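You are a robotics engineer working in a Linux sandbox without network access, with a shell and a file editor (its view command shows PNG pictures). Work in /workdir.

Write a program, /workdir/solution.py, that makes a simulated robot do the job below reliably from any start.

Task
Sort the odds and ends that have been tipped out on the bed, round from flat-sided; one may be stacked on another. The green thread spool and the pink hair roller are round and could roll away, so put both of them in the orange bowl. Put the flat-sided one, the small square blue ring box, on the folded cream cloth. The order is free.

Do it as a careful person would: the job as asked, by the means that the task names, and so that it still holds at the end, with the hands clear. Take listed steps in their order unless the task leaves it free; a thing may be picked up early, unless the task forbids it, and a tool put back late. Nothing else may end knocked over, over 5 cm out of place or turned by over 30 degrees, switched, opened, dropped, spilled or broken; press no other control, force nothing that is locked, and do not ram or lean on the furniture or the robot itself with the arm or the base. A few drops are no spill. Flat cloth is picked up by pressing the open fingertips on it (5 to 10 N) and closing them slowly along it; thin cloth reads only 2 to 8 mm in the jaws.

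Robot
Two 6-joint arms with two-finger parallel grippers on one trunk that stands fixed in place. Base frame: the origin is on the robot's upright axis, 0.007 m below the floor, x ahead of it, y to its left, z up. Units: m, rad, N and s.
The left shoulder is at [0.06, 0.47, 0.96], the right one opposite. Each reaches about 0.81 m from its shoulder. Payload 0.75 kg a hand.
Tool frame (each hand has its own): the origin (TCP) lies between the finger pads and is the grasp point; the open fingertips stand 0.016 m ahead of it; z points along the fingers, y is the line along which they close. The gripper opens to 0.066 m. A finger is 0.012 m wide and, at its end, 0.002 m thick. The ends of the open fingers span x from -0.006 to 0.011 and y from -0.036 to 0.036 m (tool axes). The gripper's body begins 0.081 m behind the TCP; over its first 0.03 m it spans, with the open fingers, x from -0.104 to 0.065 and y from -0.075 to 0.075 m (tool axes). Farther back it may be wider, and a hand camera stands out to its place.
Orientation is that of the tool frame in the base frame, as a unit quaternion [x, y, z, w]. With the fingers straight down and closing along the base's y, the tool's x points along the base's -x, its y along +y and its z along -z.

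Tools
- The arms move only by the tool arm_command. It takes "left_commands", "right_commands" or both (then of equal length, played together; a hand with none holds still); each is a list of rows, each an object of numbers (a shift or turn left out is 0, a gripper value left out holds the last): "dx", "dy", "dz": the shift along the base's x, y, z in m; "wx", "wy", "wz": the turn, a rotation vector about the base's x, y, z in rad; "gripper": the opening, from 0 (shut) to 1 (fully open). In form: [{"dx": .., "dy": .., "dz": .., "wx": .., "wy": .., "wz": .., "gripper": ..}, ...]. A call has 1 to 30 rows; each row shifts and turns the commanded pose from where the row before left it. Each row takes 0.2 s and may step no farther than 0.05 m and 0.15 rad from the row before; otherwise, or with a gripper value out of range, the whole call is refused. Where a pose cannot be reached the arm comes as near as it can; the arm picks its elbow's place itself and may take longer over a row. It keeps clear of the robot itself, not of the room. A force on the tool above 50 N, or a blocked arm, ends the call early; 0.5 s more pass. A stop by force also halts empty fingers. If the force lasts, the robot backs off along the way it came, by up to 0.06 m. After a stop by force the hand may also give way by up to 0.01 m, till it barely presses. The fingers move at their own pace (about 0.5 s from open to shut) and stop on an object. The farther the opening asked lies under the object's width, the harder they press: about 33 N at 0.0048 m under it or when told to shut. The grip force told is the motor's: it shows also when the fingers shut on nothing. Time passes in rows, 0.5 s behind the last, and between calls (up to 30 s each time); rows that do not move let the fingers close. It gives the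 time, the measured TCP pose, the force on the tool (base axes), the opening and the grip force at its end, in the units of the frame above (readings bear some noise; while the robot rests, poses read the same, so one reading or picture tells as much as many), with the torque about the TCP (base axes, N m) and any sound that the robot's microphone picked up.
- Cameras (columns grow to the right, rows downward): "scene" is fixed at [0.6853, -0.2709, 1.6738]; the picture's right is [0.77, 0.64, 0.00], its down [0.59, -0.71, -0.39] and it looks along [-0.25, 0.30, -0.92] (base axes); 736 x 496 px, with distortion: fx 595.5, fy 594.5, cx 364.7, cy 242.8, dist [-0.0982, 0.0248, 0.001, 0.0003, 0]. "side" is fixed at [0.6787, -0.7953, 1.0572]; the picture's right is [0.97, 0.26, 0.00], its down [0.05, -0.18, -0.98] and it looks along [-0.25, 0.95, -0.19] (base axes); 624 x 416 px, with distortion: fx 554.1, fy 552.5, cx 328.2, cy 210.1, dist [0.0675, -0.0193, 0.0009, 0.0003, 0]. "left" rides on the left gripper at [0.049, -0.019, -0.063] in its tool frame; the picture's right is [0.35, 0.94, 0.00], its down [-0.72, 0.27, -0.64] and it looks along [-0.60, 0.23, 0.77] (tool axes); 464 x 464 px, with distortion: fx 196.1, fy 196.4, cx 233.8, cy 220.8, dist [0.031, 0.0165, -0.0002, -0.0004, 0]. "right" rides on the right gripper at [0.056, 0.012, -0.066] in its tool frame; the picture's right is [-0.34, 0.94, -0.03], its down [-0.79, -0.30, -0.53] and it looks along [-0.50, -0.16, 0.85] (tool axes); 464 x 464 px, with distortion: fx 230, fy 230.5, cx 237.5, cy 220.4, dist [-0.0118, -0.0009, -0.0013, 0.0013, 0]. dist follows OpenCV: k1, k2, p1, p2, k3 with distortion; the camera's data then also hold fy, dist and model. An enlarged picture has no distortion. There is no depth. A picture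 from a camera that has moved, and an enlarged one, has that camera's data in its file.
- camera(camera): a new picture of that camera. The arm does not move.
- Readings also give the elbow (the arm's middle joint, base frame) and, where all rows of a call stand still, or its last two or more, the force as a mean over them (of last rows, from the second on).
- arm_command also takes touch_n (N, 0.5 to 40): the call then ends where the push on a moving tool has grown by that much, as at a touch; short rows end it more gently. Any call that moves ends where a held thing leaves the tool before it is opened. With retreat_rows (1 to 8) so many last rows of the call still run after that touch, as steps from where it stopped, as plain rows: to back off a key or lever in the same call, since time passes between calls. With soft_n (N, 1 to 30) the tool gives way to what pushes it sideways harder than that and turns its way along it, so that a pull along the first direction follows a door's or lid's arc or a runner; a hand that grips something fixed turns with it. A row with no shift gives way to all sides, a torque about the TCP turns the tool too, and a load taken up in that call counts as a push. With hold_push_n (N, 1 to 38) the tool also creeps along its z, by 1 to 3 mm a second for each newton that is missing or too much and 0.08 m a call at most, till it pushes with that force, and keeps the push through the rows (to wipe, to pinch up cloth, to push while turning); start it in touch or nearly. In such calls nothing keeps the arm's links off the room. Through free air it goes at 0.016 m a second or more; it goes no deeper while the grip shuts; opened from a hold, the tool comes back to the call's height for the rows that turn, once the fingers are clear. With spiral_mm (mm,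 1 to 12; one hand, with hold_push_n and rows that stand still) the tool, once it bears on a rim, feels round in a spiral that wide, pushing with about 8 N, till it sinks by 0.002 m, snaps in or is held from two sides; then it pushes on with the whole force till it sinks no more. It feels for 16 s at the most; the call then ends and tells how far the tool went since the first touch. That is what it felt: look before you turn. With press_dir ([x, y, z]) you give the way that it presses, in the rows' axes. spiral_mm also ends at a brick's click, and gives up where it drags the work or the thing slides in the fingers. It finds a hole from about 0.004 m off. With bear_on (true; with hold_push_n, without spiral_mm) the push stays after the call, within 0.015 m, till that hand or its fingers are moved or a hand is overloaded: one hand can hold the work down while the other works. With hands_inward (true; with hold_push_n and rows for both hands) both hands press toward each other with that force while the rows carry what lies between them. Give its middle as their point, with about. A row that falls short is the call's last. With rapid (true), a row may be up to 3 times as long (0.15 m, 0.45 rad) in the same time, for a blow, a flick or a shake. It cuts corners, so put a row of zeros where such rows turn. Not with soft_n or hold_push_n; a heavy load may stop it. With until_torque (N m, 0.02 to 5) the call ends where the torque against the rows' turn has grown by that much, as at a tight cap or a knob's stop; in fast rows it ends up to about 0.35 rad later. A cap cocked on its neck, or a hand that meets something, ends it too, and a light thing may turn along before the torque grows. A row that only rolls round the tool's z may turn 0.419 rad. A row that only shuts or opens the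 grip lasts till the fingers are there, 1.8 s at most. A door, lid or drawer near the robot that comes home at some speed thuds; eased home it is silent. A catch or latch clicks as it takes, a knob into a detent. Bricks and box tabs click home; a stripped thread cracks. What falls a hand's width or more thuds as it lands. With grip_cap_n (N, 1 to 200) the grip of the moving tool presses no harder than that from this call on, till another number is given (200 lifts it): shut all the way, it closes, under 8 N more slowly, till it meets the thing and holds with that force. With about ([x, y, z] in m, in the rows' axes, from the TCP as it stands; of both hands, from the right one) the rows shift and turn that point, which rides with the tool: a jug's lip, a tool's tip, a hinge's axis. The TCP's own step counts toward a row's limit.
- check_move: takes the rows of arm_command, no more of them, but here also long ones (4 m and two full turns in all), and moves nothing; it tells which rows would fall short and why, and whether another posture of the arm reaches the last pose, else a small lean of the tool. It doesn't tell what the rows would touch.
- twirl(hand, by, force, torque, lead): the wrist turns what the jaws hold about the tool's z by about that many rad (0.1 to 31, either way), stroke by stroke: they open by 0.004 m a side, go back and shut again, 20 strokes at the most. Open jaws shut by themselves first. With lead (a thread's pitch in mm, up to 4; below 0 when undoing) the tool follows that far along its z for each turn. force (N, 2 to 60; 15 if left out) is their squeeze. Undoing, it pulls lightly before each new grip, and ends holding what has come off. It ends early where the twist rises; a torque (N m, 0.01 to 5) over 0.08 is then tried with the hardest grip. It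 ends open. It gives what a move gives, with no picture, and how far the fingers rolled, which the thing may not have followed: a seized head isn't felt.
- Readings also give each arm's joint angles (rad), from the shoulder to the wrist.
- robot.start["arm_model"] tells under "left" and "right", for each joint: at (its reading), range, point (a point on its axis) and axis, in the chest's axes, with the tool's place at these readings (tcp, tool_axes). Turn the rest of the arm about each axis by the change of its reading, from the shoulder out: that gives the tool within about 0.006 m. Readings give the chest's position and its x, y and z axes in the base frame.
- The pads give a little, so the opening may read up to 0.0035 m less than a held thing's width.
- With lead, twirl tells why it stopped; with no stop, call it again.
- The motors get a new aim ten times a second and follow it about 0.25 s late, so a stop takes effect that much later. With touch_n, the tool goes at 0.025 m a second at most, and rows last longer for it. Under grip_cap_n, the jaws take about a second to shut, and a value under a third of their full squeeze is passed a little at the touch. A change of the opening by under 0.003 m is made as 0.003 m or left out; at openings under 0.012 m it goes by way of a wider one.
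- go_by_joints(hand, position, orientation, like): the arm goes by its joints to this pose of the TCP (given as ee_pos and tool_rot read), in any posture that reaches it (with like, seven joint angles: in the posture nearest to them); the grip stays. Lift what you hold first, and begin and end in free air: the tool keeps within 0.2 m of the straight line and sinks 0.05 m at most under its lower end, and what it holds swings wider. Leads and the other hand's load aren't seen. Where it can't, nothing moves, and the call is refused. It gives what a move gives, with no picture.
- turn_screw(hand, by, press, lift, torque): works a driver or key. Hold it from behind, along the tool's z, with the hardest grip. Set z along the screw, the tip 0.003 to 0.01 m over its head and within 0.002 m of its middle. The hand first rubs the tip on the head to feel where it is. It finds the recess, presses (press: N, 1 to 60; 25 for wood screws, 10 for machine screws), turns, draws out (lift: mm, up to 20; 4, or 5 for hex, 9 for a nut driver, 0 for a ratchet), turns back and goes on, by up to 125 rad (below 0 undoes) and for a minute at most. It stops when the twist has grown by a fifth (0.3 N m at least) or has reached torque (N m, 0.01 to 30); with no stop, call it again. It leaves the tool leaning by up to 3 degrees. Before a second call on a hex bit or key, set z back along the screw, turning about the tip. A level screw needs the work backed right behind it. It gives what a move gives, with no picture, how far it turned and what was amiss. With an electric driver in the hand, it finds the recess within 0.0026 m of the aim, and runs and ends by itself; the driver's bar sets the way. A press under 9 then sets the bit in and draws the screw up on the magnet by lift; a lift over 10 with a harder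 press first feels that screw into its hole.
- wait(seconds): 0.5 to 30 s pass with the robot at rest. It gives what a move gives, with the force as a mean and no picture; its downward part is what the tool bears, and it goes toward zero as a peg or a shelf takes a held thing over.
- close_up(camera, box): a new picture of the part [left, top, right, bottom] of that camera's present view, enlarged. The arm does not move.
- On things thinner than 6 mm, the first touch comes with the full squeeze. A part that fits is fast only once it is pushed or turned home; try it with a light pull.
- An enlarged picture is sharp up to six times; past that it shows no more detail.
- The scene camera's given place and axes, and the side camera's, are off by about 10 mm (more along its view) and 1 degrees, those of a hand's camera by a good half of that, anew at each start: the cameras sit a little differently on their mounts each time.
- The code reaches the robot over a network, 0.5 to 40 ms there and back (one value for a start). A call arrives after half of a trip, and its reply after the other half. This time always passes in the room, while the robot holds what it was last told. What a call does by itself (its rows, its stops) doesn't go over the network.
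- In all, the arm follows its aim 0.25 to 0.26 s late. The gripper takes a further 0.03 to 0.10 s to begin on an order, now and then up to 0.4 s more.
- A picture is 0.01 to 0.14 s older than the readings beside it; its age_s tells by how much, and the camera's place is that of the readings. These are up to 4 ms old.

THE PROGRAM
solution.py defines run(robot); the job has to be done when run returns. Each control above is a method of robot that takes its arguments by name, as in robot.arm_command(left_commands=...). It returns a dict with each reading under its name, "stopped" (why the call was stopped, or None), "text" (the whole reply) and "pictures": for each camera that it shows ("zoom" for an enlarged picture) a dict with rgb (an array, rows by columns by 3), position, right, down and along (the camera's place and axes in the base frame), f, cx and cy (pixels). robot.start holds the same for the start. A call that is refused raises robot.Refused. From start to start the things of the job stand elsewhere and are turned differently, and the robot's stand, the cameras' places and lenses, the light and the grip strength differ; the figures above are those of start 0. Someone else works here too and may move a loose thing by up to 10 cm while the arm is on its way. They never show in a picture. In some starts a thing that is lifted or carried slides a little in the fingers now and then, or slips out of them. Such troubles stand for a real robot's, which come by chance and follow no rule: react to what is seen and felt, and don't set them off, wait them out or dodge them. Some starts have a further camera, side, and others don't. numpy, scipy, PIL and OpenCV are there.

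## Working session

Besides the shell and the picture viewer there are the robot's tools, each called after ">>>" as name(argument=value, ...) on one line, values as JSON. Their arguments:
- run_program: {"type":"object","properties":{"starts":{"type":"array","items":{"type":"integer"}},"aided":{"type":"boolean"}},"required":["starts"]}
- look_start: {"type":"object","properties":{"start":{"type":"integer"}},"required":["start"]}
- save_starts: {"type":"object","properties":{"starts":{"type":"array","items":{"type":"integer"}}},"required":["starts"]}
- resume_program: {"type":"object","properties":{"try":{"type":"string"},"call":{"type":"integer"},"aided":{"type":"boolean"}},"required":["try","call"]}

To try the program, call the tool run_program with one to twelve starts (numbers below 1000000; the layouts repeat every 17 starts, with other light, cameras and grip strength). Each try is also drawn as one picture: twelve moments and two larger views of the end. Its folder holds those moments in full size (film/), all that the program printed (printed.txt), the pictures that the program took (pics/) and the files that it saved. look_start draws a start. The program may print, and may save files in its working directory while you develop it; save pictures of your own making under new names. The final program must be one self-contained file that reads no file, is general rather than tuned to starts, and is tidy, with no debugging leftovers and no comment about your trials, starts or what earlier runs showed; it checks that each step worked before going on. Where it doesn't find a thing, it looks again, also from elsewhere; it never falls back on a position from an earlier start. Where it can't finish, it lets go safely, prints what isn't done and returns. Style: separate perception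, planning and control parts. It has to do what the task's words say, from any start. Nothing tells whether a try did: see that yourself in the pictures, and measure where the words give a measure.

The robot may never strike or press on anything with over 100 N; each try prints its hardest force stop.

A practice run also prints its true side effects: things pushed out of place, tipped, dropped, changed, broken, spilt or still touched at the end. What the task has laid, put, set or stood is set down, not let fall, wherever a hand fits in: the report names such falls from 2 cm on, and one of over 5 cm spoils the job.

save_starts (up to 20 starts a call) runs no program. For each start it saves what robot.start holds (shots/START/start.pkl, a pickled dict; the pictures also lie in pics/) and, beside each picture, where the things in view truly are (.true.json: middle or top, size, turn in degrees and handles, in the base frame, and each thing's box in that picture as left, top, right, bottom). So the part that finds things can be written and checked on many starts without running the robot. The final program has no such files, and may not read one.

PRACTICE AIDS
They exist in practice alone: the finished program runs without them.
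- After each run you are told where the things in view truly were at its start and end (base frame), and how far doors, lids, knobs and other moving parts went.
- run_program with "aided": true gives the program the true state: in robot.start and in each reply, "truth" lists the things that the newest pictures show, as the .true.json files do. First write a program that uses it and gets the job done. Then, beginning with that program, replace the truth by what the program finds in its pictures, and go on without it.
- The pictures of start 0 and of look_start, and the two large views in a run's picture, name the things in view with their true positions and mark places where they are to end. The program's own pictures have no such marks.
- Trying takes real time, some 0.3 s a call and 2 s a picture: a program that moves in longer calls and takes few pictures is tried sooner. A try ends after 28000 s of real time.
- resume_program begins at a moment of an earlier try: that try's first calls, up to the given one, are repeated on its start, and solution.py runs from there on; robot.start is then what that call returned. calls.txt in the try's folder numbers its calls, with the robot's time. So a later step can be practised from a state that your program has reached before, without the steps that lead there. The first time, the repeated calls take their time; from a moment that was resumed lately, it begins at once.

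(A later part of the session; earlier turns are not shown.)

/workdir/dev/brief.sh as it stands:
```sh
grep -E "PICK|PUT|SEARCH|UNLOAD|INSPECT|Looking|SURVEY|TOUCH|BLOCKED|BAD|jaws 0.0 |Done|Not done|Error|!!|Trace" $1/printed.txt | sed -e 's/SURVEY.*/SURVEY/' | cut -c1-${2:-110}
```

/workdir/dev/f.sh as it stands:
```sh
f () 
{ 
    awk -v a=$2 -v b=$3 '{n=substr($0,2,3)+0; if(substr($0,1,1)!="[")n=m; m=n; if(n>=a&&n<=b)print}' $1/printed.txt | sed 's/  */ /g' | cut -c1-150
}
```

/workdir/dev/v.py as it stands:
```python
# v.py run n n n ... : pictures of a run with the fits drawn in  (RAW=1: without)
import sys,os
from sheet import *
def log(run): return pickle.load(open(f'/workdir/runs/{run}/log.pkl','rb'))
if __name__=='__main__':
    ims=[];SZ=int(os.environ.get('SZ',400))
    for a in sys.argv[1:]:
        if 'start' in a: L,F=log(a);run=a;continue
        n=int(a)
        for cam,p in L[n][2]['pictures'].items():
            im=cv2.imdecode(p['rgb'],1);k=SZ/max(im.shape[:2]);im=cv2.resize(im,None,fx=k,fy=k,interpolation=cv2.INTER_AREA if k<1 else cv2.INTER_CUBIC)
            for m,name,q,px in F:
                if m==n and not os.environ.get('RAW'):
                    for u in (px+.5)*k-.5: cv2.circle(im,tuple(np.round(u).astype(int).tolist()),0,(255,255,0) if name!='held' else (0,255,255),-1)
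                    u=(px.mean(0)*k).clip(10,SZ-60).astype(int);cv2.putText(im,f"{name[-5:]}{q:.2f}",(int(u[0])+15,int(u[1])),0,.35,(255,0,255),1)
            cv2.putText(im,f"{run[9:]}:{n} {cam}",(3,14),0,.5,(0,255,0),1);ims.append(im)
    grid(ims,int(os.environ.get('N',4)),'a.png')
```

>>> run_program(starts=[44,29,42,1,4,5,7,11], aided=true)

```text
start 44: the program ran to its end; ended at 255 s after 160 calls; force stops 0; side effects: none; picture: runs/007_start44/film.png
truly, at the start (base frame, m): thread spool middle [0.437, 0.092, 0.78], turned 41.0 degrees; drip bowl middle [0.606, -0.064, 0.735], turned 32.0 degrees; hair roller middle [0.47, 0.003, 0.736], turned 163.0 degrees; ring box middle [0.437, 0.093, 0.725], turned 39.0 degrees; polishing cloth middle [0.348, 0.265, 0.716], turned 39.0 degrees; ring box lid middle [0.436, 0.092, 0.745], turned to -0.0 degrees (shut 0.0, open 100.0); cork middle [0.574, 0.089, 0.712], turned 80.0 degrees
truly, at the end (base frame, m): thread spool middle [0.602, -0.109, 0.716], turned 12.0 degrees; drip bowl middle [0.607, -0.068, 0.735], turned 31.0 degrees; hair roller middle [0.62, -0.071, 0.723], turned 172.0 degrees; ring box middle [0.346, 0.262, 0.734], turned 44.0 degrees; polishing cloth middle [0.348, 0.265, 0.716], turned 39.0 degrees; ring box lid middle [0.345, 0.26, 0.754], turned to -0.0 degrees (shut 0.0, open 100.0)
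truly, parts that move: ring box lid turns from 0 (shut) to 100 (open) degrees: -0 at the start, -0 to -0 on the way, -0 at the end

start 29: the program ran to its end; ended at 185 s after 145 calls; force stops 0; side effects: none; picture: runs/007_start29/film.png
truly, at the start (base frame, m): thread spool middle [0.471, -0.084, 0.773], turned -2.0 degrees; drip bowl middle [0.498, -0.321, 0.728], turned -3.0 degrees; hair roller middle [0.514, -0.224, 0.705], turned 33.0 degrees; ring box middle [0.472, -0.083, 0.718], turned -4.0 degrees; polishing cloth middle [0.521, 0.104, 0.709], turned -4.0 degrees; ring box lid middle [0.47, -0.083, 0.738], turned to -0.0 degrees (shut 0.0, open 100.0); cork middle [0.57, -0.161, 0.705], turned -17.0 degrees
truly, at the end (base frame, m): thread spool middle [0.461, -0.354, 0.71], turned -75.0 degrees; drip bowl middle [0.496, -0.333, 0.728], turned -5.0 degrees; hair roller middle [0.496, -0.321, 0.703], turned 108.0 degrees; ring box middle [0.509, 0.084, 0.725], turned -32.0 degrees; polishing cloth middle [0.52, 0.105, 0.709], turned -4.0 degrees
truly, parts that move: ring box lid turns from 0 (shut) to 100 (open) degrees: -0 at the start, -0 to -0 on the way, -0 at the end

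start 42: the program ran to its end; ended at 210 s after 157 calls; force stops 0; side effects: none; picture: runs/007_start42/film.png
truly, at the start (base frame, m): thread spool middle [0.431, -0.109, 0.772], turned -4.0 degrees; drip bowl middle [0.44, -0.344, 0.727], turned -9.0 degrees; hair roller middle [0.51, -0.202, 0.711], turned 22.0 degrees; ring box middle [0.431, -0.109, 0.716], turned -6.0 degrees; polishing cloth middle [0.489, 0.076, 0.708], turned -6.0 degrees; ring box lid middle [0.429, -0.109, 0.736], turned to -0.0 degrees (shut 0.0, open 100.0); cork middle [0.533, -0.176, 0.704], turned -6.0 degrees
truly, at the end (base frame, m): thread spool middle [0.41, -0.358, 0.709], turned -14.0 degrees; drip bowl middle [0.44, -0.344, 0.727], turned -9.0 degrees; hair roller middle [0.465, -0.363, 0.702], turned 110.0 degrees; ring box middle [0.482, 0.067, 0.725], turned -31.0 degrees; polishing cloth middle [0.489, 0.076, 0.708], turned -6.0 degrees
truly, parts that move: ring box lid turns from 0 (shut) to 100 (open) degrees: -0 at the start, -0 to -0 on the way, -0 at the end

start 1: the program ran to its end; ended at 196 s after 150 calls; force stops 0; side effects: none; picture: runs/007_start1/film.png
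truly, at the start (base frame, m): thread spool middle [0.448, -0.082, 0.786], turned 7.0 degrees; drip bowl middle [0.504, -0.311, 0.741], turned 0.0 degrees; hair roller middle [0.447, -0.165, 0.743], turned -142.0 degrees; ring box middle [0.449, -0.082, 0.73], turned 4.0 degrees; polishing cloth middle [0.474, 0.11, 0.721], turned 4.0 degrees; ring box lid middle [0.447, -0.082, 0.75], turned to -0.0 degrees (shut 0.0, open 100.0); cork middle [0.542, -0.165, 0.716], turned -12.0 degrees
truly, at the end (base frame, m): thread spool middle [0.477, -0.308, 0.726], turned -63.0 degrees; drip bowl middle [0.504, -0.311, 0.741], turned 0.0 degrees; hair roller middle [0.535, -0.332, 0.73], turned 157.0 degrees; ring box middle [0.471, 0.107, 0.739], turned -18.0 degrees; polishing cloth middle [0.473, 0.111, 0.721], turned 4.0 degrees
truly, parts that move: ring box lid turns from 0 (shut) to 100 (open) degrees: -0 at the start, -0 to -0 on the way, -0 at the end

start 4: the program ran to its end; ended at 206 s after 154 calls; force stops 0; side effects: none; picture: runs/007_start4/film.png
truly, at the start (base frame, m): thread spool middle [0.414, -0.121, 0.78], turned -4.0 degrees; drip bowl middle [0.434, -0.359, 0.735], turned -5.0 degrees; hair roller middle [0.389, -0.197, 0.738], turned -130.0 degrees; ring box middle [0.414, -0.121, 0.725], turned -6.0 degrees; polishing cloth middle [0.471, 0.064, 0.716], turned -6.0 degrees; ring box lid middle [0.413, -0.121, 0.745], turned to -0.0 degrees (shut 0.0, open 100.0); cork middle [0.505, -0.212, 0.711], turned -18.0 degrees
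truly, at the end (base frame, m): thread spool middle [0.405, -0.381, 0.718], turned -15.0 degrees; drip bowl middle [0.434, -0.359, 0.735], turned -5.0 degrees; hair roller middle [0.449, -0.336, 0.727], turned -51.0 degrees; ring box middle [0.463, 0.053, 0.733], turned -31.0 degrees; polishing cloth middle [0.47, 0.065, 0.716], turned -6.0 degrees
truly, parts that move: ring box lid turns from 0 (shut) to 100 (open) degrees: -0 at the start, -0 to -0 on the way, -0 at the end

start 5: the program ran to its end; ended at 230 s after 155 calls; force stops 0; side effects: none; picture: runs/007_start5/film.png
truly, at the start (base frame, m): thread spool middle [0.45, -0.121, 0.774], turned -1.0 degrees; drip bowl middle [0.47, -0.358, 0.728], turned -4.0 degrees; hair roller middle [0.453, -0.191, 0.733], turned 104.0 degrees; ring box middle [0.45, -0.121, 0.718], turned -3.0 degrees; polishing cloth middle [0.498, 0.067, 0.71], turned -3.0 degrees; ring box lid middle [0.449, -0.121, 0.739], turned to -0.0 degrees (shut 0.0, open 100.0); cork middle [0.557, -0.237, 0.705], turned -4.0 degrees
truly, at the end (base frame, m): thread spool middle [0.445, -0.374, 0.711], turned -88.0 degrees; drip bowl middle [0.47, -0.358, 0.728], turned -4.0 degrees; hair roller middle [0.484, -0.346, 0.719], turned 94.0 degrees; ring box middle [0.49, 0.051, 0.727], turned -30.0 degrees; polishing cloth middle [0.496, 0.069, 0.709], turned -2.0 degrees
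truly, parts that move: ring box lid turns from 0 (shut) to 100 (open) degrees: -0 at the start, -0 to -0 on the way, -0 at the end

start 7: the program ran to its end; ended at 188 s after 145 calls; force stops 0; side effects: none; picture: runs/007_start7/film.png
truly, at the start (base frame, m): thread spool middle [0.464, -0.088, 0.769], turned 3.0 degrees; drip bowl middle [0.501, -0.324, 0.723], turned 0.0 degrees; hair roller middle [0.444, -0.154, 0.728], turned -84.0 degrees; ring box middle [0.466, -0.089, 0.713], turned 0.0 degrees; polishing cloth middle [0.502, 0.101, 0.704], turned 0.0 degrees; ring box lid middle [0.464, -0.089, 0.733], turned to -0.0 degrees (shut 0.0, open 100.0); cork middle [0.561, -0.159, 0.7], turned -10.0 degrees
truly, at the end (base frame, m): thread spool middle [0.479, -0.33, 0.708], turned -122.0 degrees; drip bowl middle [0.503, -0.324, 0.723], turned 0.0 degrees; hair roller middle [0.529, -0.307, 0.716], turned -104.0 degrees; ring box middle [0.493, 0.079, 0.721], turned -30.0 degrees; polishing cloth middle [0.502, 0.102, 0.704], turned 0.0 degrees
truly, parts that move: ring box lid turns from 0 (shut) to 100 (open) degrees: -0 at the start, -0 to -0 on the way, -0 at the end

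start 11: the program ran to its end; ended at 386 s after 250 calls; force stops 0; side effects: ring box tipped; picture: runs/007_start11/film.png
truly, at the start (base frame, m): thread spool middle [0.423, -0.082, 0.784], turned 1.0 degrees; drip bowl middle [0.452, -0.314, 0.739], turned -1.0 degrees; hair roller middle [0.377, -0.143, 0.742], turned 88.0 degrees; ring box middle [0.422, -0.081, 0.729], turned -1.0 degrees; polishing cloth middle [0.464, 0.108, 0.72], turned -1.0 degrees; ring box lid middle [0.421, -0.081, 0.749], turned to -0.0 degrees (shut 0.0, open 100.0); cork middle [0.489, -0.171, 0.714], turned -40.0 degrees
truly, at the end (base frame, m): thread spool middle [0.427, -0.332, 0.722], turned -15.0 degrees; drip bowl middle [0.452, -0.314, 0.739], turned -1.0 degrees; hair roller middle [0.454, -0.305, 0.729], turned 58.0 degrees; ring box middle [0.47, 0.102, 0.754], turned 150.0 degrees; polishing cloth middle [0.464, 0.108, 0.72], turned -1.0 degrees
truly, parts that move: ring box lid turns from 0 (shut) to 100 (open) degrees: -0 at the start, -0 to -0 on the way, -0 at the end
```

```bash
cd /workdir; sh dev/brief.sh runs/007_start11; for s in 44 29 42 1 4 5 7; do echo == $s; grep -E "Looking|BLOCKED|SEARCH|!!|TOUCHED|Not done" runs/007_start$s/printed.txt | cut -c1-120; done
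```

```text
[  9   6.0] SURVEY
[ 11  15.7] INSPECT right bowl
[ 15  20.1] PICK right thread spool 
[ 26  34.9]   jaws 0.0 0.0257 26.9
[ 27  36.2] PUT right bowl  
[ 47  54.4] TOUCHED True 4,1,14 load at 434,-326,718 axis -4,-5,100 tilt 9
[ 58  63.1] SURVEY
[ 58  63.1] INSPECT right bowl
[ 58  63.1] PICK right hair roller 
[ 69 101.6]   jaws 0.0 0.0254 26.7
[ 70 102.9] PUT right bowl  
[ 91 125.6] TOUCHED True 1,-0,13 load at 463,-302,727 axis 3,-16,99 tilt 14
[102 134.9] SURVEY
[104 141.2] INSPECT left cloth
[109 145.4] PICK left ring box 
[120 160.0]   jaws 0.0 0.0489 27.2
[121 161.4] PUT left cloth  
[140 180.6] TOUCHED False -1,1,-2 load at 464,110,752 axis 69,69,-20 tilt 49
[150 192.9] SURVEY
[150 192.9] INSPECT left cloth
[150 192.9] PICK left ring box 
Looking again: the hand does not come round the ring box
[175 260.4]    see scene ng box q0.93 p 470,110,707 z -71,-70,0 s0.98 err 6,2,-47 MOVED BAD
[177 260.4] SURVEY
[177 260.4] INSPECT left cloth
[177 260.4] PICK left ring box 
Looking again: the hand does not come round the ring box
[204 329.4]    see scene ng box q0.93 p 470,109,705 z 71,70,-4 s0.98 err -5,-9,-49 MOVED BAD
[206 329.4] SURVEY
[206 329.4] INSPECT left cloth
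[206 329.4] PICK left ring box 
[220 350.2]   jaws 0.0 0.0491 27.2
[221 351.5] PUT left cloth  
[226 361.6]    see left  cloth  q0.81 p 468,95,704 z -12,14,98 s1.02 err 5,-13,-16 MOVED BAD
[240 372.7] TOUCHED False 1,-1,5 load at 473,100,750 axis -24,-34,91 tilt 46
[243 376.3]    see left  cloth  q0.80 p 464,94,709 z -13,9,99 s1.02 err -0,-14,-11  BAD
[250 384.5] SURVEY
Done: the spool and the roller are in the bowl, the ring box is on the cloth.
== 44
[ 43  64.1] TOUCHED True 3,1,22 load at 600,-68,732 axis 7,-4,100 tilt 25
[ 78 154.2] BLOCKED True 3,3,46 load at 618,-30,798 axis -9,-26,96 tilt 46
Looking again: something is in the way of the hair roller
[105 193.8] TOUCHED True 2,2,12 load at 615,-44,729 axis -6,-23,97 tilt 33
[151 244.8] TOUCHED False 0,0,3 load at 347,269,747 axis -4,-16,99 tilt 7
== 29
[ 48  62.4] TOUCHED True 1,0,14 load at 474,-331,710 axis -1,-5,100 tilt 8
[ 95 127.3] TOUCHED True -1,0,11 load at 506,-309,711 axis 87,32,-38 tilt 14
[135 173.8] TOUCHED True 2,0,5 load at 504,86,735 axis -19,-18,96 tilt 45
== 42
[ 49  56.5] TOUCHED True -0,1,13 load at 418,-359,710 axis -4,-4,100 tilt 9
[ 95 139.0] TOUCHED True -1,0,9 load at 453,-333,700 axis 84,51,19 tilt 13
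[111 147.5] SEARCH right hair roller
[143 192.9] TOUCHED True 2,0,8 load at 480,64,737 axis -17,-5,98 tilt 34
== 1
[ 47  59.9] TOUCHED True 2,1,14 load at 477,-301,726 axis -4,-11,99 tilt 11
[ 92 128.2] TOUCHED True -0,1,13 load at 526,-318,732 axis -19,-3,98 tilt 22
[140 183.1] TOUCHED False 0,-0,3 load at 469,111,751 axis -8,-15,99 tilt 36
== 4
[ 53  63.4] TOUCHED True 1,-1,14 load at 414,-373,721 axis -7,-5,100 tilt 8
[ 98 140.2] TOUCHED True 2,1,14 load at 452,-331,731 axis -7,-6,100 tilt 22
[144 193.3] TOUCHED False 0,-1,1 load at 463,51,743 axis -14,-5,99 tilt 25
== 5
Looking again: the thread spool is not where it was
[ 57 102.5] TOUCHED True -1,-0,15 load at 449,-374,708 axis -6,-7,100 tilt 8
[104 174.6] TOUCHED True 4,2,15 load at 486,-345,715 axis -14,-13,98 tilt 12
[145 218.0] TOUCHED False 1,-1,2 load at 490,54,728 axis -13,-1,99 tilt 31
== 7
[ 51  70.3] TOUCHED True 1,-0,15 load at 486,-321,711 axis -8,-18,98 tilt 8
[ 95 132.9] TOUCHED True 2,1,15 load at 527,-304,716 axis -11,-11,99 tilt 17
[135 176.5] TOUCHED False 1,1,1 load at 488,84,733 axis -13,-11,99 tilt 40
```

View /workdir/runs/007_start11/film.png

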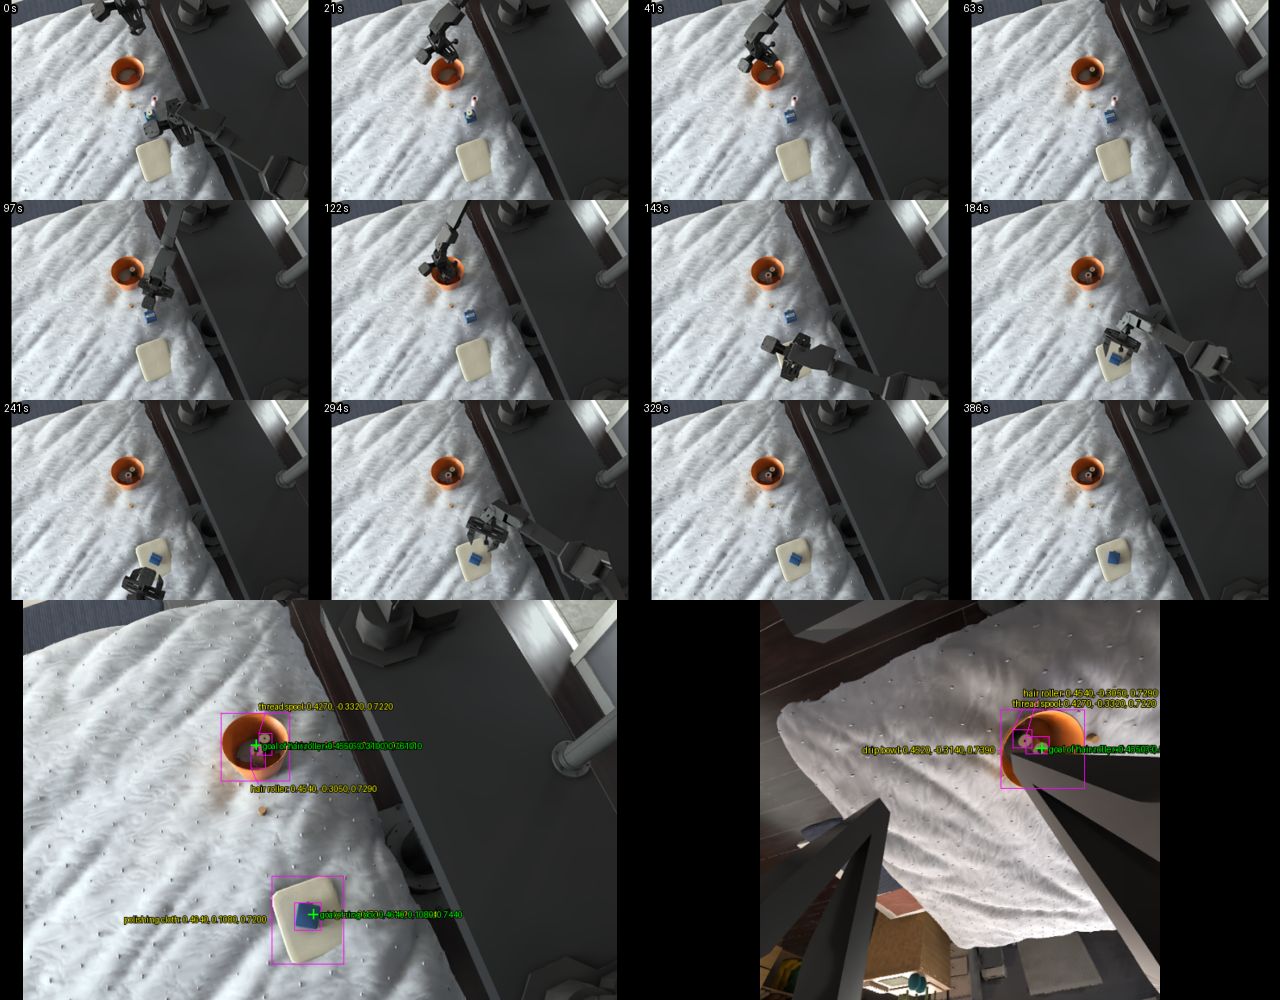

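```bash
cd /workdir; . dev/f.sh; f runs/007_start11 102 129 | grep -v -E "cork|roller|spool|bowl| move" | cut -c1-120; f runs/007_start11 220 250 | grep -E "grip|place|ng box" | cut -c1-120
```

```text
[102 134.9] SURVEY [-1.3 3.1 3.2 -0.4 0.1 -0.1] cpu 2.0
[102 134.9] plan right ring box 4.9 tilt 35 q [ 38. 55. 85. 63. 27. -106.] cpu 0.4
[102 134.9] plan right ring box 2.5 tilt 7 q [ 47. 61. 64. 0. 49. -41.] cpu 0.3
[102 134.9] plan left ring box 3.3 tilt 30 q [-52. 76. 38. -24. 42. 55.] cpu 0.2
[104 141.2] cal left True [(0.99, array([ 58.1, -6.1, -60.8])), (0.81, array([ 58.1, -6.1, -60.8]))]
[104 141.2] INSPECT left cloth
[106 143.3] see left ng box q0.93 p 423,-80,733 z -7,-0,100 s0.99 err 2,1,-3 
[106 143.3] see left cloth q0.59 p 468,108,720 z -6,-2,100 s1.02 err 4,0,0 
[106 143.3] glance l 2,-1,-2,1,-1,-2 cpu 0.2
[109 145.4] see left cloth q0.53 p 467,108,720 z -7,-2,100 s1.02 err 3,0,0 
[109 145.4] glance l 3,-1,-2,1,-1,-2 cpu 0.1
[109 145.4] PICK left ring box 
[109 145.4] jaws 0.066 0.0659 0.1
[109 145.4] plan left ring box 2.6 tilt 25 q [-53. 78. 32. -16. 49. 48.] cpu 0.2
[112 149.4] see left ng box q0.81 p 423,-79,734 z -7,-0,100 s0.99 err 1,2,-3 
[112 149.4] glance l 1,1,-1,1,-2,-2 cpu 0.8
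[112 149.4] plan left ring box 3.3 tilt 25 q [-53. 78. 31. -16. 50. 48.] cpu 0.1
[114 152.3] see left ng box q0.82 p 423,-79,734 z -7,-1,100 s0.98 err 2,2,-2 
[114 152.3] glance l -0,1,-2,1,-2,-2 cpu 0.7
[114 152.3] plan left ring box 3.4 tilt 30 q [-52. 76. 38. -24. 43. 55.] cpu 0.1
[119 156.9] see left ng box q0.60 p 423,-79,735 z -7,0,100 s0.98 err 2,2,-2 
[119 156.9] glance l -1,0,-3,1,-2,-2 cpu 1.7
[120 160.0] jaws 0.0 0.0489 27.2
[121 161.4] PUT left cloth 
[122 161.4] grip q0.61 1,0,3 -49,1,-87 was 2,0,5 -49,-0,-87
[122 161.4] glance l -1,0,-3,1,-2,-2 cpu 0.8
[122 161.4] place 1.7 466,108,751 rise 0.0 gap 99 q [-34. 56. 76. -41. 34. 89.] cpu 0.0
[125 165.2] see left cloth q0.64 p 470,108,720 z -9,-1,100 s1.02 err 6,-0,-0 
[125 165.2] grip q0.63 1,0,3 -49,1,-87 was 1,0,3 -49,1,-87
[125 165.2] glance l -2,0,-2,1,-2,-2 cpu 0.4
[125 165.2] place 1.8 467,108,750 rise 0.0 gap 99 q [-34. 56. 77. -43. 33. 91.] cpu 0.0
[128 167.5] MISS cloth [0.41]
[128 167.5] grip q0.72 1,0,4 51,-0,86 was 1,0,3 -49,1,-87
[128 167.5] glance l -2,0,-2,1,-2,-2 cpu 0.8
[128 167.5] place 80.7 464,105,761 rise 0.0 gap 99 q [-58. 73. 48. 50. 77. 56.] cpu 0.0
[222 351.5] grip q0.65 -7,-1,18 -87,-7,-48 was 6,0,6 -82,0,-57
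[222 351.5] place 16.5 475,122,762 rise 0.0 gap 99 q [-26. 68. 54. -45. 69. 115.] cpu 0.0
[226 361.6] grip q0.80 -7,0,19 -91,3,-41 was -7,-1,18 -87,-7,-48
[226 361.6] place 30.1 498,114,752 rise 0.0 gap 99 q [-24. 75. 47. -53. 72. 122.] cpu 0.0
[228 363.1] grip q0.56 -6,-0,20 -93,3,-37 was -7,0,19 -91,3,-41
[228 363.1] place 34.3 496,117,757 rise 0.0 gap 99 q [-24. 73. 49. -52. 70. 122.] cpu 0.0
[231 365.3] grip q0.79 -6,-1,20 -94,2,-35 was -6,-0,20 -93,3,-37
[231 365.3] place 35.4 482,117,756 rise 0.0 gap 99 q [-25. 70. 55. -52. 68. 123.] cpu 0.0
[234 367.5] grip q0.55 -5,-0,19 -94,4,-33 was -6,-1,20 -94,2,-35
[234 367.5] place 39.0 480,116,758 rise 0.0 gap 99 q [-25. 69. 55. -51. 67. 123.] cpu 0.0
[243 376.3] see left ng box q0.79 p 476,104,746 z 14,5,-99 s0.98 err 5,2,-0 MOVED 
[248 384.5] see scene ng box q0.94 p 471,104,753 z -49,-84,-23 s0.98 err 5,8,1 MOVED 
Done: the spool and the roller are in the bowl, the ring box is on the cloth.
```

```bash
cd /workdir; . dev/f.sh; f runs/007_start11 150 172 | grep -E "plan|ng box|move|glance" | cut -c1-120 | head -34; cd dev; SZ=330 N=4 python v.py 007_start11 119 122 128 148 152 154 219 248
```

```text
[150 192.9] plan right ring box 13.6 tilt 45 q [ 58. 80. 35. -31. 24. 36.] cpu 0.0
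[150 192.9] plan left ring box 9.6 tilt 41 q [-56. 69. 57. 46. 64. 52.] cpu 0.5
[150 192.9] plan left ring box 8.8 tilt 41 q [-56. 69. 57. 46. 64. 52.] cpu 0.4
[150 192.9] PICK left ring box 
[150 192.9] plan left ring box 9.6 tilt 41 q [-56. 69. 57. 46. 64. 52.] cpu 0.5
[151 203.1] move l 417,83,853 short 2,-1,6 Fz 2.6 trim 2,-0,-3 o 0.0656
[152 203.1] see left ng box q0.82 p 470,109,742 z 69,67,-28 s0.98 err -5,-9,-10 MOVED 
[152 203.1] glance l 1,-3,-5,1,-2,-2 cpu 0.6
[152 203.1] plan left ring box 32.3 tilt 45 q [-27. 77. 40. -44. 80. 120.] cpu 0.5
[153 208.9] move l 508,154,854 short -1,-1,2 Fz -4.7 trim 1,-1,-2 o 0.0656
[154 208.9] see left ng box q0.94 p 468,109,756 z -70,-68,23 s0.98 err 5,1,-0 MOVED 
[154 208.9] glance l -0,1,-4,1,-2,-2 cpu 0.7
[154 208.9] plan left ring box 7.8 tilt 35 q [-54. 67. 54. 38. 67. 61.] cpu 0.5
[155 214.2] move l 426,79,874 short 1,2,-2 Fz -2.5 trim 1,1,-3 o 0.0656
[156 214.2] see left ng box q0.74 p 466,114,740 z 69,68,-26 s0.98 err -8,-4,-12 MOVED 
[156 214.2] glance l 1,-1,-4,1,-2,-2 cpu 0.5
[156 214.2] plan left ring box 30.1 tilt 45 q [-27. 78. 39. -43. 81. 119.] cpu 0.5
[157 219.5] move l 509,154,852 short -1,-1,-1 Fz -4.7 trim 0,-0,-4 o 0.0656
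[158 219.5] see left ng box q0.93 p 468,110,757 z -70,-68,23 s0.98 err 4,2,1 MOVED 
[158 219.5] glance l -0,1,-3,1,-2,-2 cpu 0.7
[158 219.5] plan left ring box 7.8 tilt 35 q [-54. 67. 54. 38. 67. 62.] cpu 0.5
[159 224.9] move l 426,80,875 short 0,1,1 Fz -2.5 trim 1,0,-3 o 0.0656
[160 224.9] see left ng box q0.89 p 470,117,738 z 70,71,0 s0.98 err -5,-2,-16 MOVED 
[160 224.9] glance l 1,-1,-3,1,-2,-2 cpu 0.6
[160 224.9] plan left ring box 15.5 tilt 40 q [-28. 76. 41. -39. 79. 121.] cpu 0.5
[161 230.1] move l 507,154,855 short -2,-1,-3 Fz -2.7 trim -1,-0,-5 o 0.0656
[162 230.1] see left ng box q0.93 p 467,109,756 z -70,-67,25 s0.98 err 4,2,-0 MOVED 
[162 230.1] glance l 0,0,-4,1,-2,-2 cpu 0.8
[162 230.1] plan left ring box 7.8 tilt 35 q [-54. 67. 54. 38. 67. 61.] cpu 0.5
[163 235.5] move l 425,78,874 short 2,0,3 Fz -3.5 trim 1,0,-3 o 0.0656
[164 235.5] see left ng box q0.88 p 469,115,739 z 70,71,1 s0.98 err -6,-3,-15 MOVED 
[164 235.5] glance l 2,-1,-3,1,-2,-2 cpu 0.6
[164 235.5] plan left ring box 15.3 tilt 40 q [-27. 74. 46. -41. 75. 121.] cpu 0.5
[165 240.9] move l 503,156,856 short -1,-1,0 Fz -4.2 trim 0,-1,-3 o 0.0656
```

View /workdir/view/a.png

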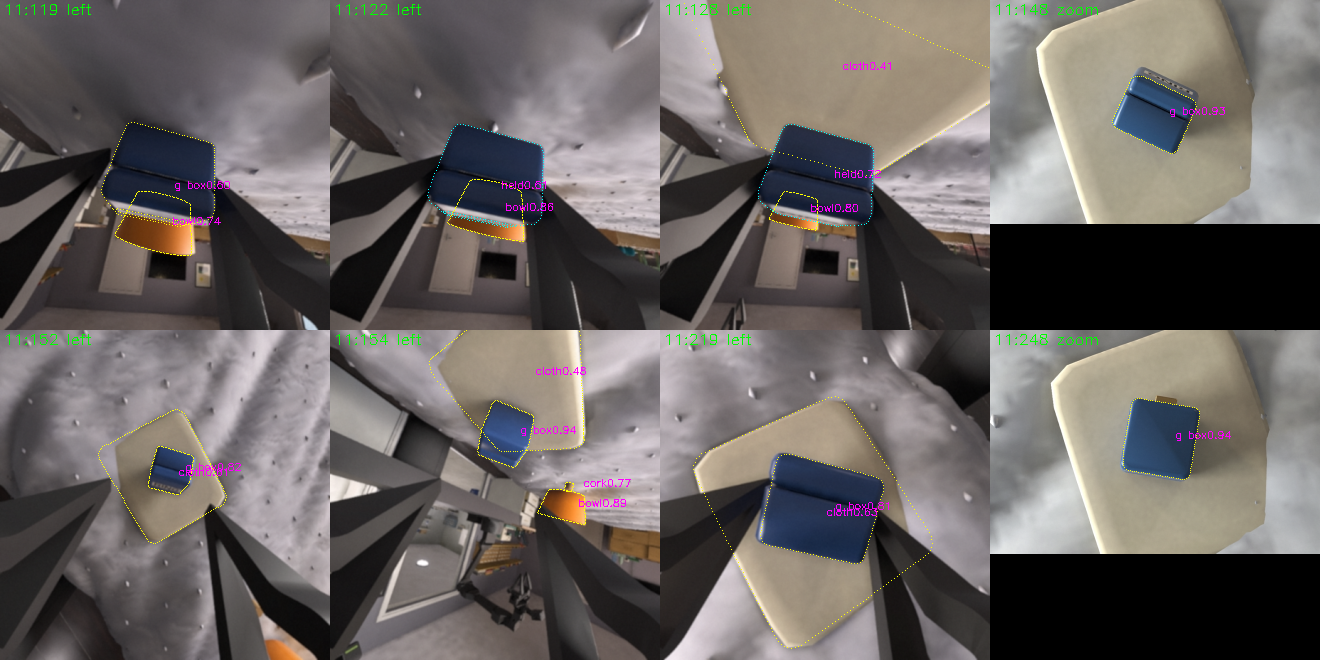

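```bash
cd /workdir/dev; export OMP_NUM_THREADS=1; grep -n "def polish" -A 32 p2_perception.py; cd ..; for s in 29 1 7; do grep -E "TOUCHED|place|see (left|right) +(cloth|ng box)|grip" runs/007_start$s/printed.txt | tail -9 | sed 's/  */ /g' | cut -c1-120; done
```

```text
363:    def polish(self, best, twins=True):
364-        """Try the look-alike poses of a fit and poses close by."""
365-        def merit(sighting):
366-            upright = sighting.pose is not None and sighting.pose.R[2, 2] > 0.7
367-            return sighting.quality + FAMILIAR * upright + 0.025 * (sighting is best)
368-
369-        if best.quality > 0.15 and twins:
370-            if self.thing.is_round and self.thing.is_small:
371-                axis, sight = best.pose.R[:, 2], unit(best.pose.p - self.picture.pose.p)
372-                mirrored = swing(axis, axis - 2 * (axis @ sight) * sight) @ best.pose.R
373-                best = max(best, self.fit(Pose(best.pose.p, mirrored), nearness=3), key=merit)
374-            best = max([best] + [self.fit(Pose(best.pose.p, best.pose.R @ R), nearness=1) for R in self.thing.twins],
375-                       key=merit)
376-        for k, jolt in enumerate(np.random.default_rng(0).normal(size=(8, 6)) * np.repeat([0.0025, 0.12], 3)):
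377-            if self.thing.is_small and 0.15 < best.quality < SURE:
378-                best = max(best, self.fit(best.pose + jolt, nearness=k % 3), key=merit)
379-        return best
380-
381-    def near(self, expected, reach, twins=False):
382-        """The thing at or near the pose where it is expected."""
383-        eye = self.picture.pose.p
384-        guess = Pose(eye + (expected.p - eye) / self.thing.scale, expected.R)
385-        direct, swept = self.fit(guess), self.fit(self.sweep(guess, reach)[1])
386-        best = swept if swept.quality > direct.quality + 0.025 else direct
387-        return self.polish(best, twins or best.quality + FAMILIAR < SURE)
388-
389-    def at_spot(self, spot, levels):
390-        """The thing in any stance on the line of sight to a spot, resting on one of the levels."""
391-        eye, guesses = self.picture.pose.p, []
392-        for level in levels:
393-            for R in self.thing.stances:
394-                height = level + np.abs(self.thing.skin @ R[2]).max()
395-                middle = eye + (spot - eye) * (height - eye[2]) / (spot[2] - eye[2])
[124 162.2] grip q0.83 4,-0,6 -51,-1,-86 was 4,0,7 -50,-0,-87
[124 162.2] place 8.1 500,84,741 rise 0.0 gap 99 q [52. 80. 33. -7. 26. -5.] cpu 0.0
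[127 166.7] see right cloth q0.58 p 521,109,706 z -11,-3,99 s1.04 err 0,5,-3 
[127 166.7] grip q0.86 4,-0,6 -51,-1,-86 was 4,-0,6 -51,-1,-86
[127 166.7] place 11.0 501,84,741 rise 0.0 gap 99 q [ 51. 79. 38. 10. 18. -19.] cpu 0.0
[129 169.2] grip q0.86 4,-0,6 -51,-1,-86 was 4,-0,6 -51,-1,-86
[129 169.2] place 10.7 500,84,741 rise 0.0 gap 99 q [ 51. 79. 38. 10. 18. -19.] cpu 0.0
[135 173.8] TOUCHED True 2,0,5 load at 504,86,735 axis -19,-18,96 tilt 45
[138 177.2] see right ng box q0.86 p 504,89,732 z -9,-6,99 s1.00 err -5,5,-1 
[124 168.1] see left ng box q0.75 p 468,-101,739 z 1,-7,100 s0.99 err -2,6,1 
[127 171.3] grip q0.82 6,0,8 -69,14,-71 was 5,0,8 -75,0,-67
[127 171.3] place 4.0 466,112,760 rise 0.0 gap 99 q [-30. 56. 78. -55. 39. 121.] cpu 0.0
[130 175.1] grip q0.85 6,-1,11 -74,8,-66 was 6,0,8 -69,14,-71
[130 175.1] place 5.5 469,114,764 rise 0.0 gap 99 q [-28. 59. 73. -56. 48. 119.] cpu 0.0
[133 177.6] grip q0.82 6,0,9 -71,7,-70 was 6,-1,11 -74,8,-66
[133 177.6] place 4.7 467,112,763 rise 0.0 gap 99 q [-30. 58. 73. -49. 45. 112.] cpu 0.0
[140 183.1] TOUCHED False 0,-0,3 load at 469,111,751 axis -8,-15,99 tilt 36
[143 186.7] see left ng box q0.90 p 466,111,748 z -10,-6,99 s0.99 err -4,4,1 
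[127 170.9] see right cloth q0.47 p 504,109,710 z -9,-6,99 s1.03 err 2,8,6 
[127 170.9] grip q0.84 6,-0,8 -52,0,-85 was 4,0,5 -57,1,-82
[127 170.9] place 5.4 486,82,745 rise 0.0 gap 99 q [ 51. 77. 39. 9. 24. -16.] cpu 0.0
[129 172.1] see right cloth q0.55 p 503,109,710 z -9,-5,99 s1.03 err 1,8,6 
[129 172.1] grip q0.84 6,-0,8 -52,0,-85 was 6,-0,8 -52,0,-85
[129 172.1] place 5.3 486,83,746 rise 0.0 gap 99 q [ 51. 77. 38. 8. 25. -15.] cpu 0.0
[135 176.5] TOUCHED False 1,1,1 load at 488,84,733 axis -13,-11,99 tilt 40
[138 179.9] see right ng box q0.81 p 488,86,733 z -10,-10,99 s0.99 err -5,8,4 
[138 179.9] see right cloth q0.57 p 503,109,710 z -9,-6,99 s1.03 err 1,7,6 
```

```bash
cd /workdir/dev; ls; wc -l p*.py; cat p1_geometry.py
```

```text
brief.sh
build.sh
chroma.py
cm.py
cm2.py
cm3.py
col.py
dbg.py
dims.py
dims2.py
ed.py
evfits.py
f.sh
fing.py
fits.pkl
hand.py
hc.py
inb.py
j.py
j2.py
kin.py
mkfits.py
mkset.py
old
p1_geometry.py
p2_perception.py
p3_planning.py
p4_control.py
per.py
rp.py
sag.py
set.pkl
sheet.py
sol.py
soldbg.py
stops.py
t1.py
t10.py
t11.py
t12.py
t2.py
t3.py
t4.py
t5.py
t6.py
t7.py
t8.py
t9.py
v.py
wb.py
z.py
  237 p1_geometry.py
  683 p2_perception.py
  324 p3_planning.py
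  399 p4_control.py
  233 per.py
 1876 total
"""Sort the things on the bed: the round ones into the bowl, the ring box onto the cloth.

Perception fits the outlines of simple 3-D models to the pictures; a Kalman filter merges the fits
and learns the errors of the cameras and the arms on the way. Planning chooses a hand, a grasp and
a place that are within reach and clear of the other things. Control moves in stages, looks between
them, and takes a step again where it has not worked.
"""
from dataclasses import dataclass
from functools import partial

import cv2
import numpy as np
from scipy.spatial import ConvexHull
from scipy.spatial.transform import Rotation

HANDS = ("right", "left")
X, Y, UP = np.eye(3)

# ======================================================================================
# Geometry
# ======================================================================================


def length(v):
    return np.linalg.norm(v, axis=-1)


def unit(v):
    return v / np.maximum(length(v), 1e-12)[..., None]


def turn(rotvec):
    return Rotation.from_rotvec(rotvec).as_matrix()


def swing(a, b):
    """The shortest turn from the direction a to the direction b."""
    axis = np.cross(a, b)
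    return turn(unit(axis) * np.arctan2(length(axis), a @ b))


def turns(axis, degrees):
    return [turn(axis * np.radians(angle)) for angle in degrees]


def ring(radius, z=0.0, count=40):
    angle = np.linspace(0, 2 * np.pi, count, endpoint=False)
    return np.c_[radius * np.cos(angle), radius * np.sin(angle), np.full(count, z)]


def drum(radius, bottom, top, count=40):
    return np.vstack([ring(radius, bottom, count), ring(radius, top, count)])


def corners(xs, ys, zs):
    return np.stack(np.meshgrid(xs, ys, zs), -1).reshape(-1, 3)


def rounded_block(size, rounding):
    latitudes = np.radians([-85, -60, -30, -1, 1, 30, 60, 85])
    ball = np.vstack([ring(np.cos(a), np.sin(a), 16) for a in latitudes]) @ turn(UP * np.pi / 16)
    return np.sign(ball) * (np.array(size) / 2 - rounding) + ball * rounding


@dataclass(frozen=True, eq=False)
class Pose:
    p: np.ndarray
    R: np.ndarray

    def __matmul__(self, other):
        if isinstance(other, Pose):
            return Pose(self.p + self.R @ other.p, self.R @ other.R)
        return self.p + other @ self.R.T

    def __add__(self, change):
        """This pose, shifted by change[:3] and turned on the spot by change[3:] (base axes)."""
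        return Pose(self.p + change[:3], turn(change[3:6]) @ self.R)

    def __sub__(self, other):
        return np.r_[self.p - other.p, Rotation.from_matrix(self.R @ other.R.T).as_rotvec()]

    def shifted(self, shift):
        return Pose(self.p + shift, self.R)

    def at_height(self, z):
        return self.shifted(UP * (z - self.p[2]))

    def is_near(self, other, shift, angle):
        change = self - other
        return length(change[:3]) < shift and length(change[3:]) < angle

    def inverse(self):
        return Pose(-self.p @ self.R, self.R.T)


@dataclass(frozen=True, eq=False)
class Solid:
    """A convex body, given by the planes that bound it."""
    normals: np.ndarray
    offsets: np.ndarray

    @staticmethod
    def around(*points):
        planes = np.unique(ConvexHull(np.vstack(points)).equations.round(6), axis=0)
        return Solid(planes[:, :3], planes[:, 3])

    def at(self, pose):
        normals = self.normals @ pose.R.T
        return Solid(normals, self.offsets - normals @ pose.p)

    def distance(self, points):
        return (points @ self.normals.T + self.offsets).max(-1)

    def hides(self, points, eye, margin=0.0015):
        start = points @ self.normals.T + self.offsets - margin
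        slope = (eye - points) @ self.normals.T + 1e-12
        crossing = -start / slope
        return np.where(slope < 0, crossing, 0).max(1) < np.where(slope > 0, crossing, 1).min(1)


# ======================================================================================
# Models of the hand and of the things
# ======================================================================================

FULL_OPENING = 0.066
PAD = np.array([0.003, 0.0, 0.006])  # the point between the fingers that a grasp aims with
FINGER_OUTLINE = np.array([[0.0162, 0.0166, -0.02], [0.0088, 0.0007, 0.017],
                           [-0.0012, 0.0002, 0.0159], [-0.0172, 0.0044, -0.03]])
FINGERS = {side: Solid.around([1, side, 1] * np.vstack([
    corners([-0.002, 0.009], [0, 0.002], [0.017]),
    corners([-0.025, 0.025], [0.004, 0.027], [-0.042]),
    corners([-0.029, 0.029], [0.005, 0.029], [-0.055, -0.081])])) for side in (1, -1)}
PALM_CORNERS = np.array([corners([-0.034, 0.034], [-0.076, 0.076], [-0.081, -0.11]),    # rail
                         corners([-0.118, 0.0], [-0.026, 0.026], [-0.092, -0.14]),      # motor
                         corners([0.036, 0.068], [-0.026, 0.026], [-0.06, -0.095])])    # camera
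PALM = [Solid.around(block) for block in PALM_CORNERS]


def finger_solids(opening):
    return [solid.at(Pose(side * opening / 2 * Y, np.eye(3))) for side, solid in FINGERS.items()]


def hand_solids(opening):
    """The hand's bodies in the tool frame."""
    return PALM + finger_solids(opening)


def fingertips(opening):
    return corners([-0.002, 0.009], np.array([-1, 1]) * (opening / 2 + 0.002), [0.017])


@dataclass(eq=False)
class Thing:
    """A thing's model, about its middle and with z up, and what is known of its place."""
    name: str
    size: tuple          # width and height
    parts: list          # (colour, corner points) of the convex pieces that are seen
    solids: list         # the bodies that hide and obstruct
    skin: np.ndarray     # points on its surface
    stances: list        # the ways in which it may rest
    twins: list          # turns after which it looks nearly the same
    is_round: bool
    grip: tuple = ()     # least and most opening at which the fingers hold it
    vagueness: float = 1.0
    pose: Pose = None
    scale: float = 1.0
    found: bool = False

    @property
    def is_small(self):
        return self.size[0] < 0.1

    def surface(self):
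        return self.pose @ (self.skin * self.scale)

    def foot(self):
        return self.pose.p - self.pose.R[:, 2] * self.scale * self.size[1] / 2


def cylinder(name, radius, height, parts, **more):
    top = height / 2
    skin = [ring(radius, z, 16) for z in np.linspace(-top, top, 9)] + [drum(radius / 2, -top, top, 8)]
    leaning = [turn(way) for way in np.vstack([ring(0.2, count=6), ring(0.5, count=8), ring(0.9, count=12)])]
    lying = [R @ turn(Y * np.pi / 2) for R in turns(UP, range(0, 180, 15))]
    return Thing(name, (2 * radius, height), parts, [Solid.around(drum(radius, -top, top, 16))],
                 np.vstack(skin), [np.eye(3)] + leaning + lying, is_round=True, **more)


def make_spool():
    parts = [("green", drum(0.0122, -0.024, 0.024))]
    for end in (1, -1):
        parts += [("cream", drum(0.0135, end * 0.024, end * 0.028)), ("dark", ring(0.0028, end * 0.0281))]
    return cylinder("thread spool", 0.0135, 0.056, parts, twins=[], grip=(0.016, 0.032))


def make_roller():
    neck = 0.0262
    parts = [("pink", drum(0.0129, -neck, neck)), ("dark", ring(0.0068, 0.0301))]
    for end in (1, -1):
        faces = [ring(0.016, end * z) for z in (neck, 0.03)]
        parts += [("pink", points) for points in (np.vstack(faces), *faces)]
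    return cylinder("hair roller", 0.016, 0.06, parts, twins=turns(X, [180]), grip=(0.016, 0.037))


def make_cork():
    parts = [("tan", np.vstack([ring(0.011, -0.011), ring(0.009, 0.011)]))]
    return cylinder("cork", 0.011, 0.022, parts, twins=[], vagueness=3.0)


def make_box():
    body = rounded_block((0.0502, 0.0502, 0.0424), 0.005)
    clasp = corners([-0.0078, 0.0078], [-0.0322, -0.025], [0.0063, 0.0102])
    label = corners([-0.0193, 0.0193], [-0.0063, 0.0063], [0.0215])
    grid = corners(*[np.linspace(-1, 1, 7)] * 3)
    skin = grid[np.abs(grid).max(1) == 1] * [0.025, 0.025, 0.021]
    twins = [R for R in Rotation.create_group("O").as_matrix() if np.trace(R) < 2.9]
    return Thing("ring box", (0.05, 0.042), [("blue", body), ("tan", clasp), ("cream", label)],
                 [Solid.around(skin)], np.vstack([skin, clasp]), turns(UP, range(0, 90, 15)), twins,
                 is_round=False, grip=(0.034, 0.06))


def make_bowl():
    foot, rim = ring(0.061, -0.0455, 64), ring(0.079, 0.0455, 64)
    staves = [np.vstack([foot[[k - 4, k]], rim[[k - 4, k]]]) for k in range(0, 64, 4)]
    solids = [Solid.around(stave * [1.01, 1.01, 1], stave * [0.97, 0.97, 1]) for stave in staves]
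    skin = np.linspace(foot, rim, 8).reshape(-1, 3) * [0.98, 0.98, 1]
    return Thing("bowl", (0.158, 0.091), [("orange", np.vstack([foot, rim]))], solids, skin,
                 [np.eye(3)], [], is_round=True, vagueness=1.5)


def make_cloth():
    body = rounded_block((0.142, 0.162, 0.012), np.array([0.015, 0.015, 0.006]))
    skin = corners(np.linspace(-0.071, 0.071, 9), np.linspace(-0.081, 0.081, 9), [0.006])
    return Thing("cloth", (0.142, 0.012), [("cream", body)], [], skin,
                 turns(UP, range(0, 180, 15)), turns(UP, [90]), is_round=False, vagueness=3.0)
```

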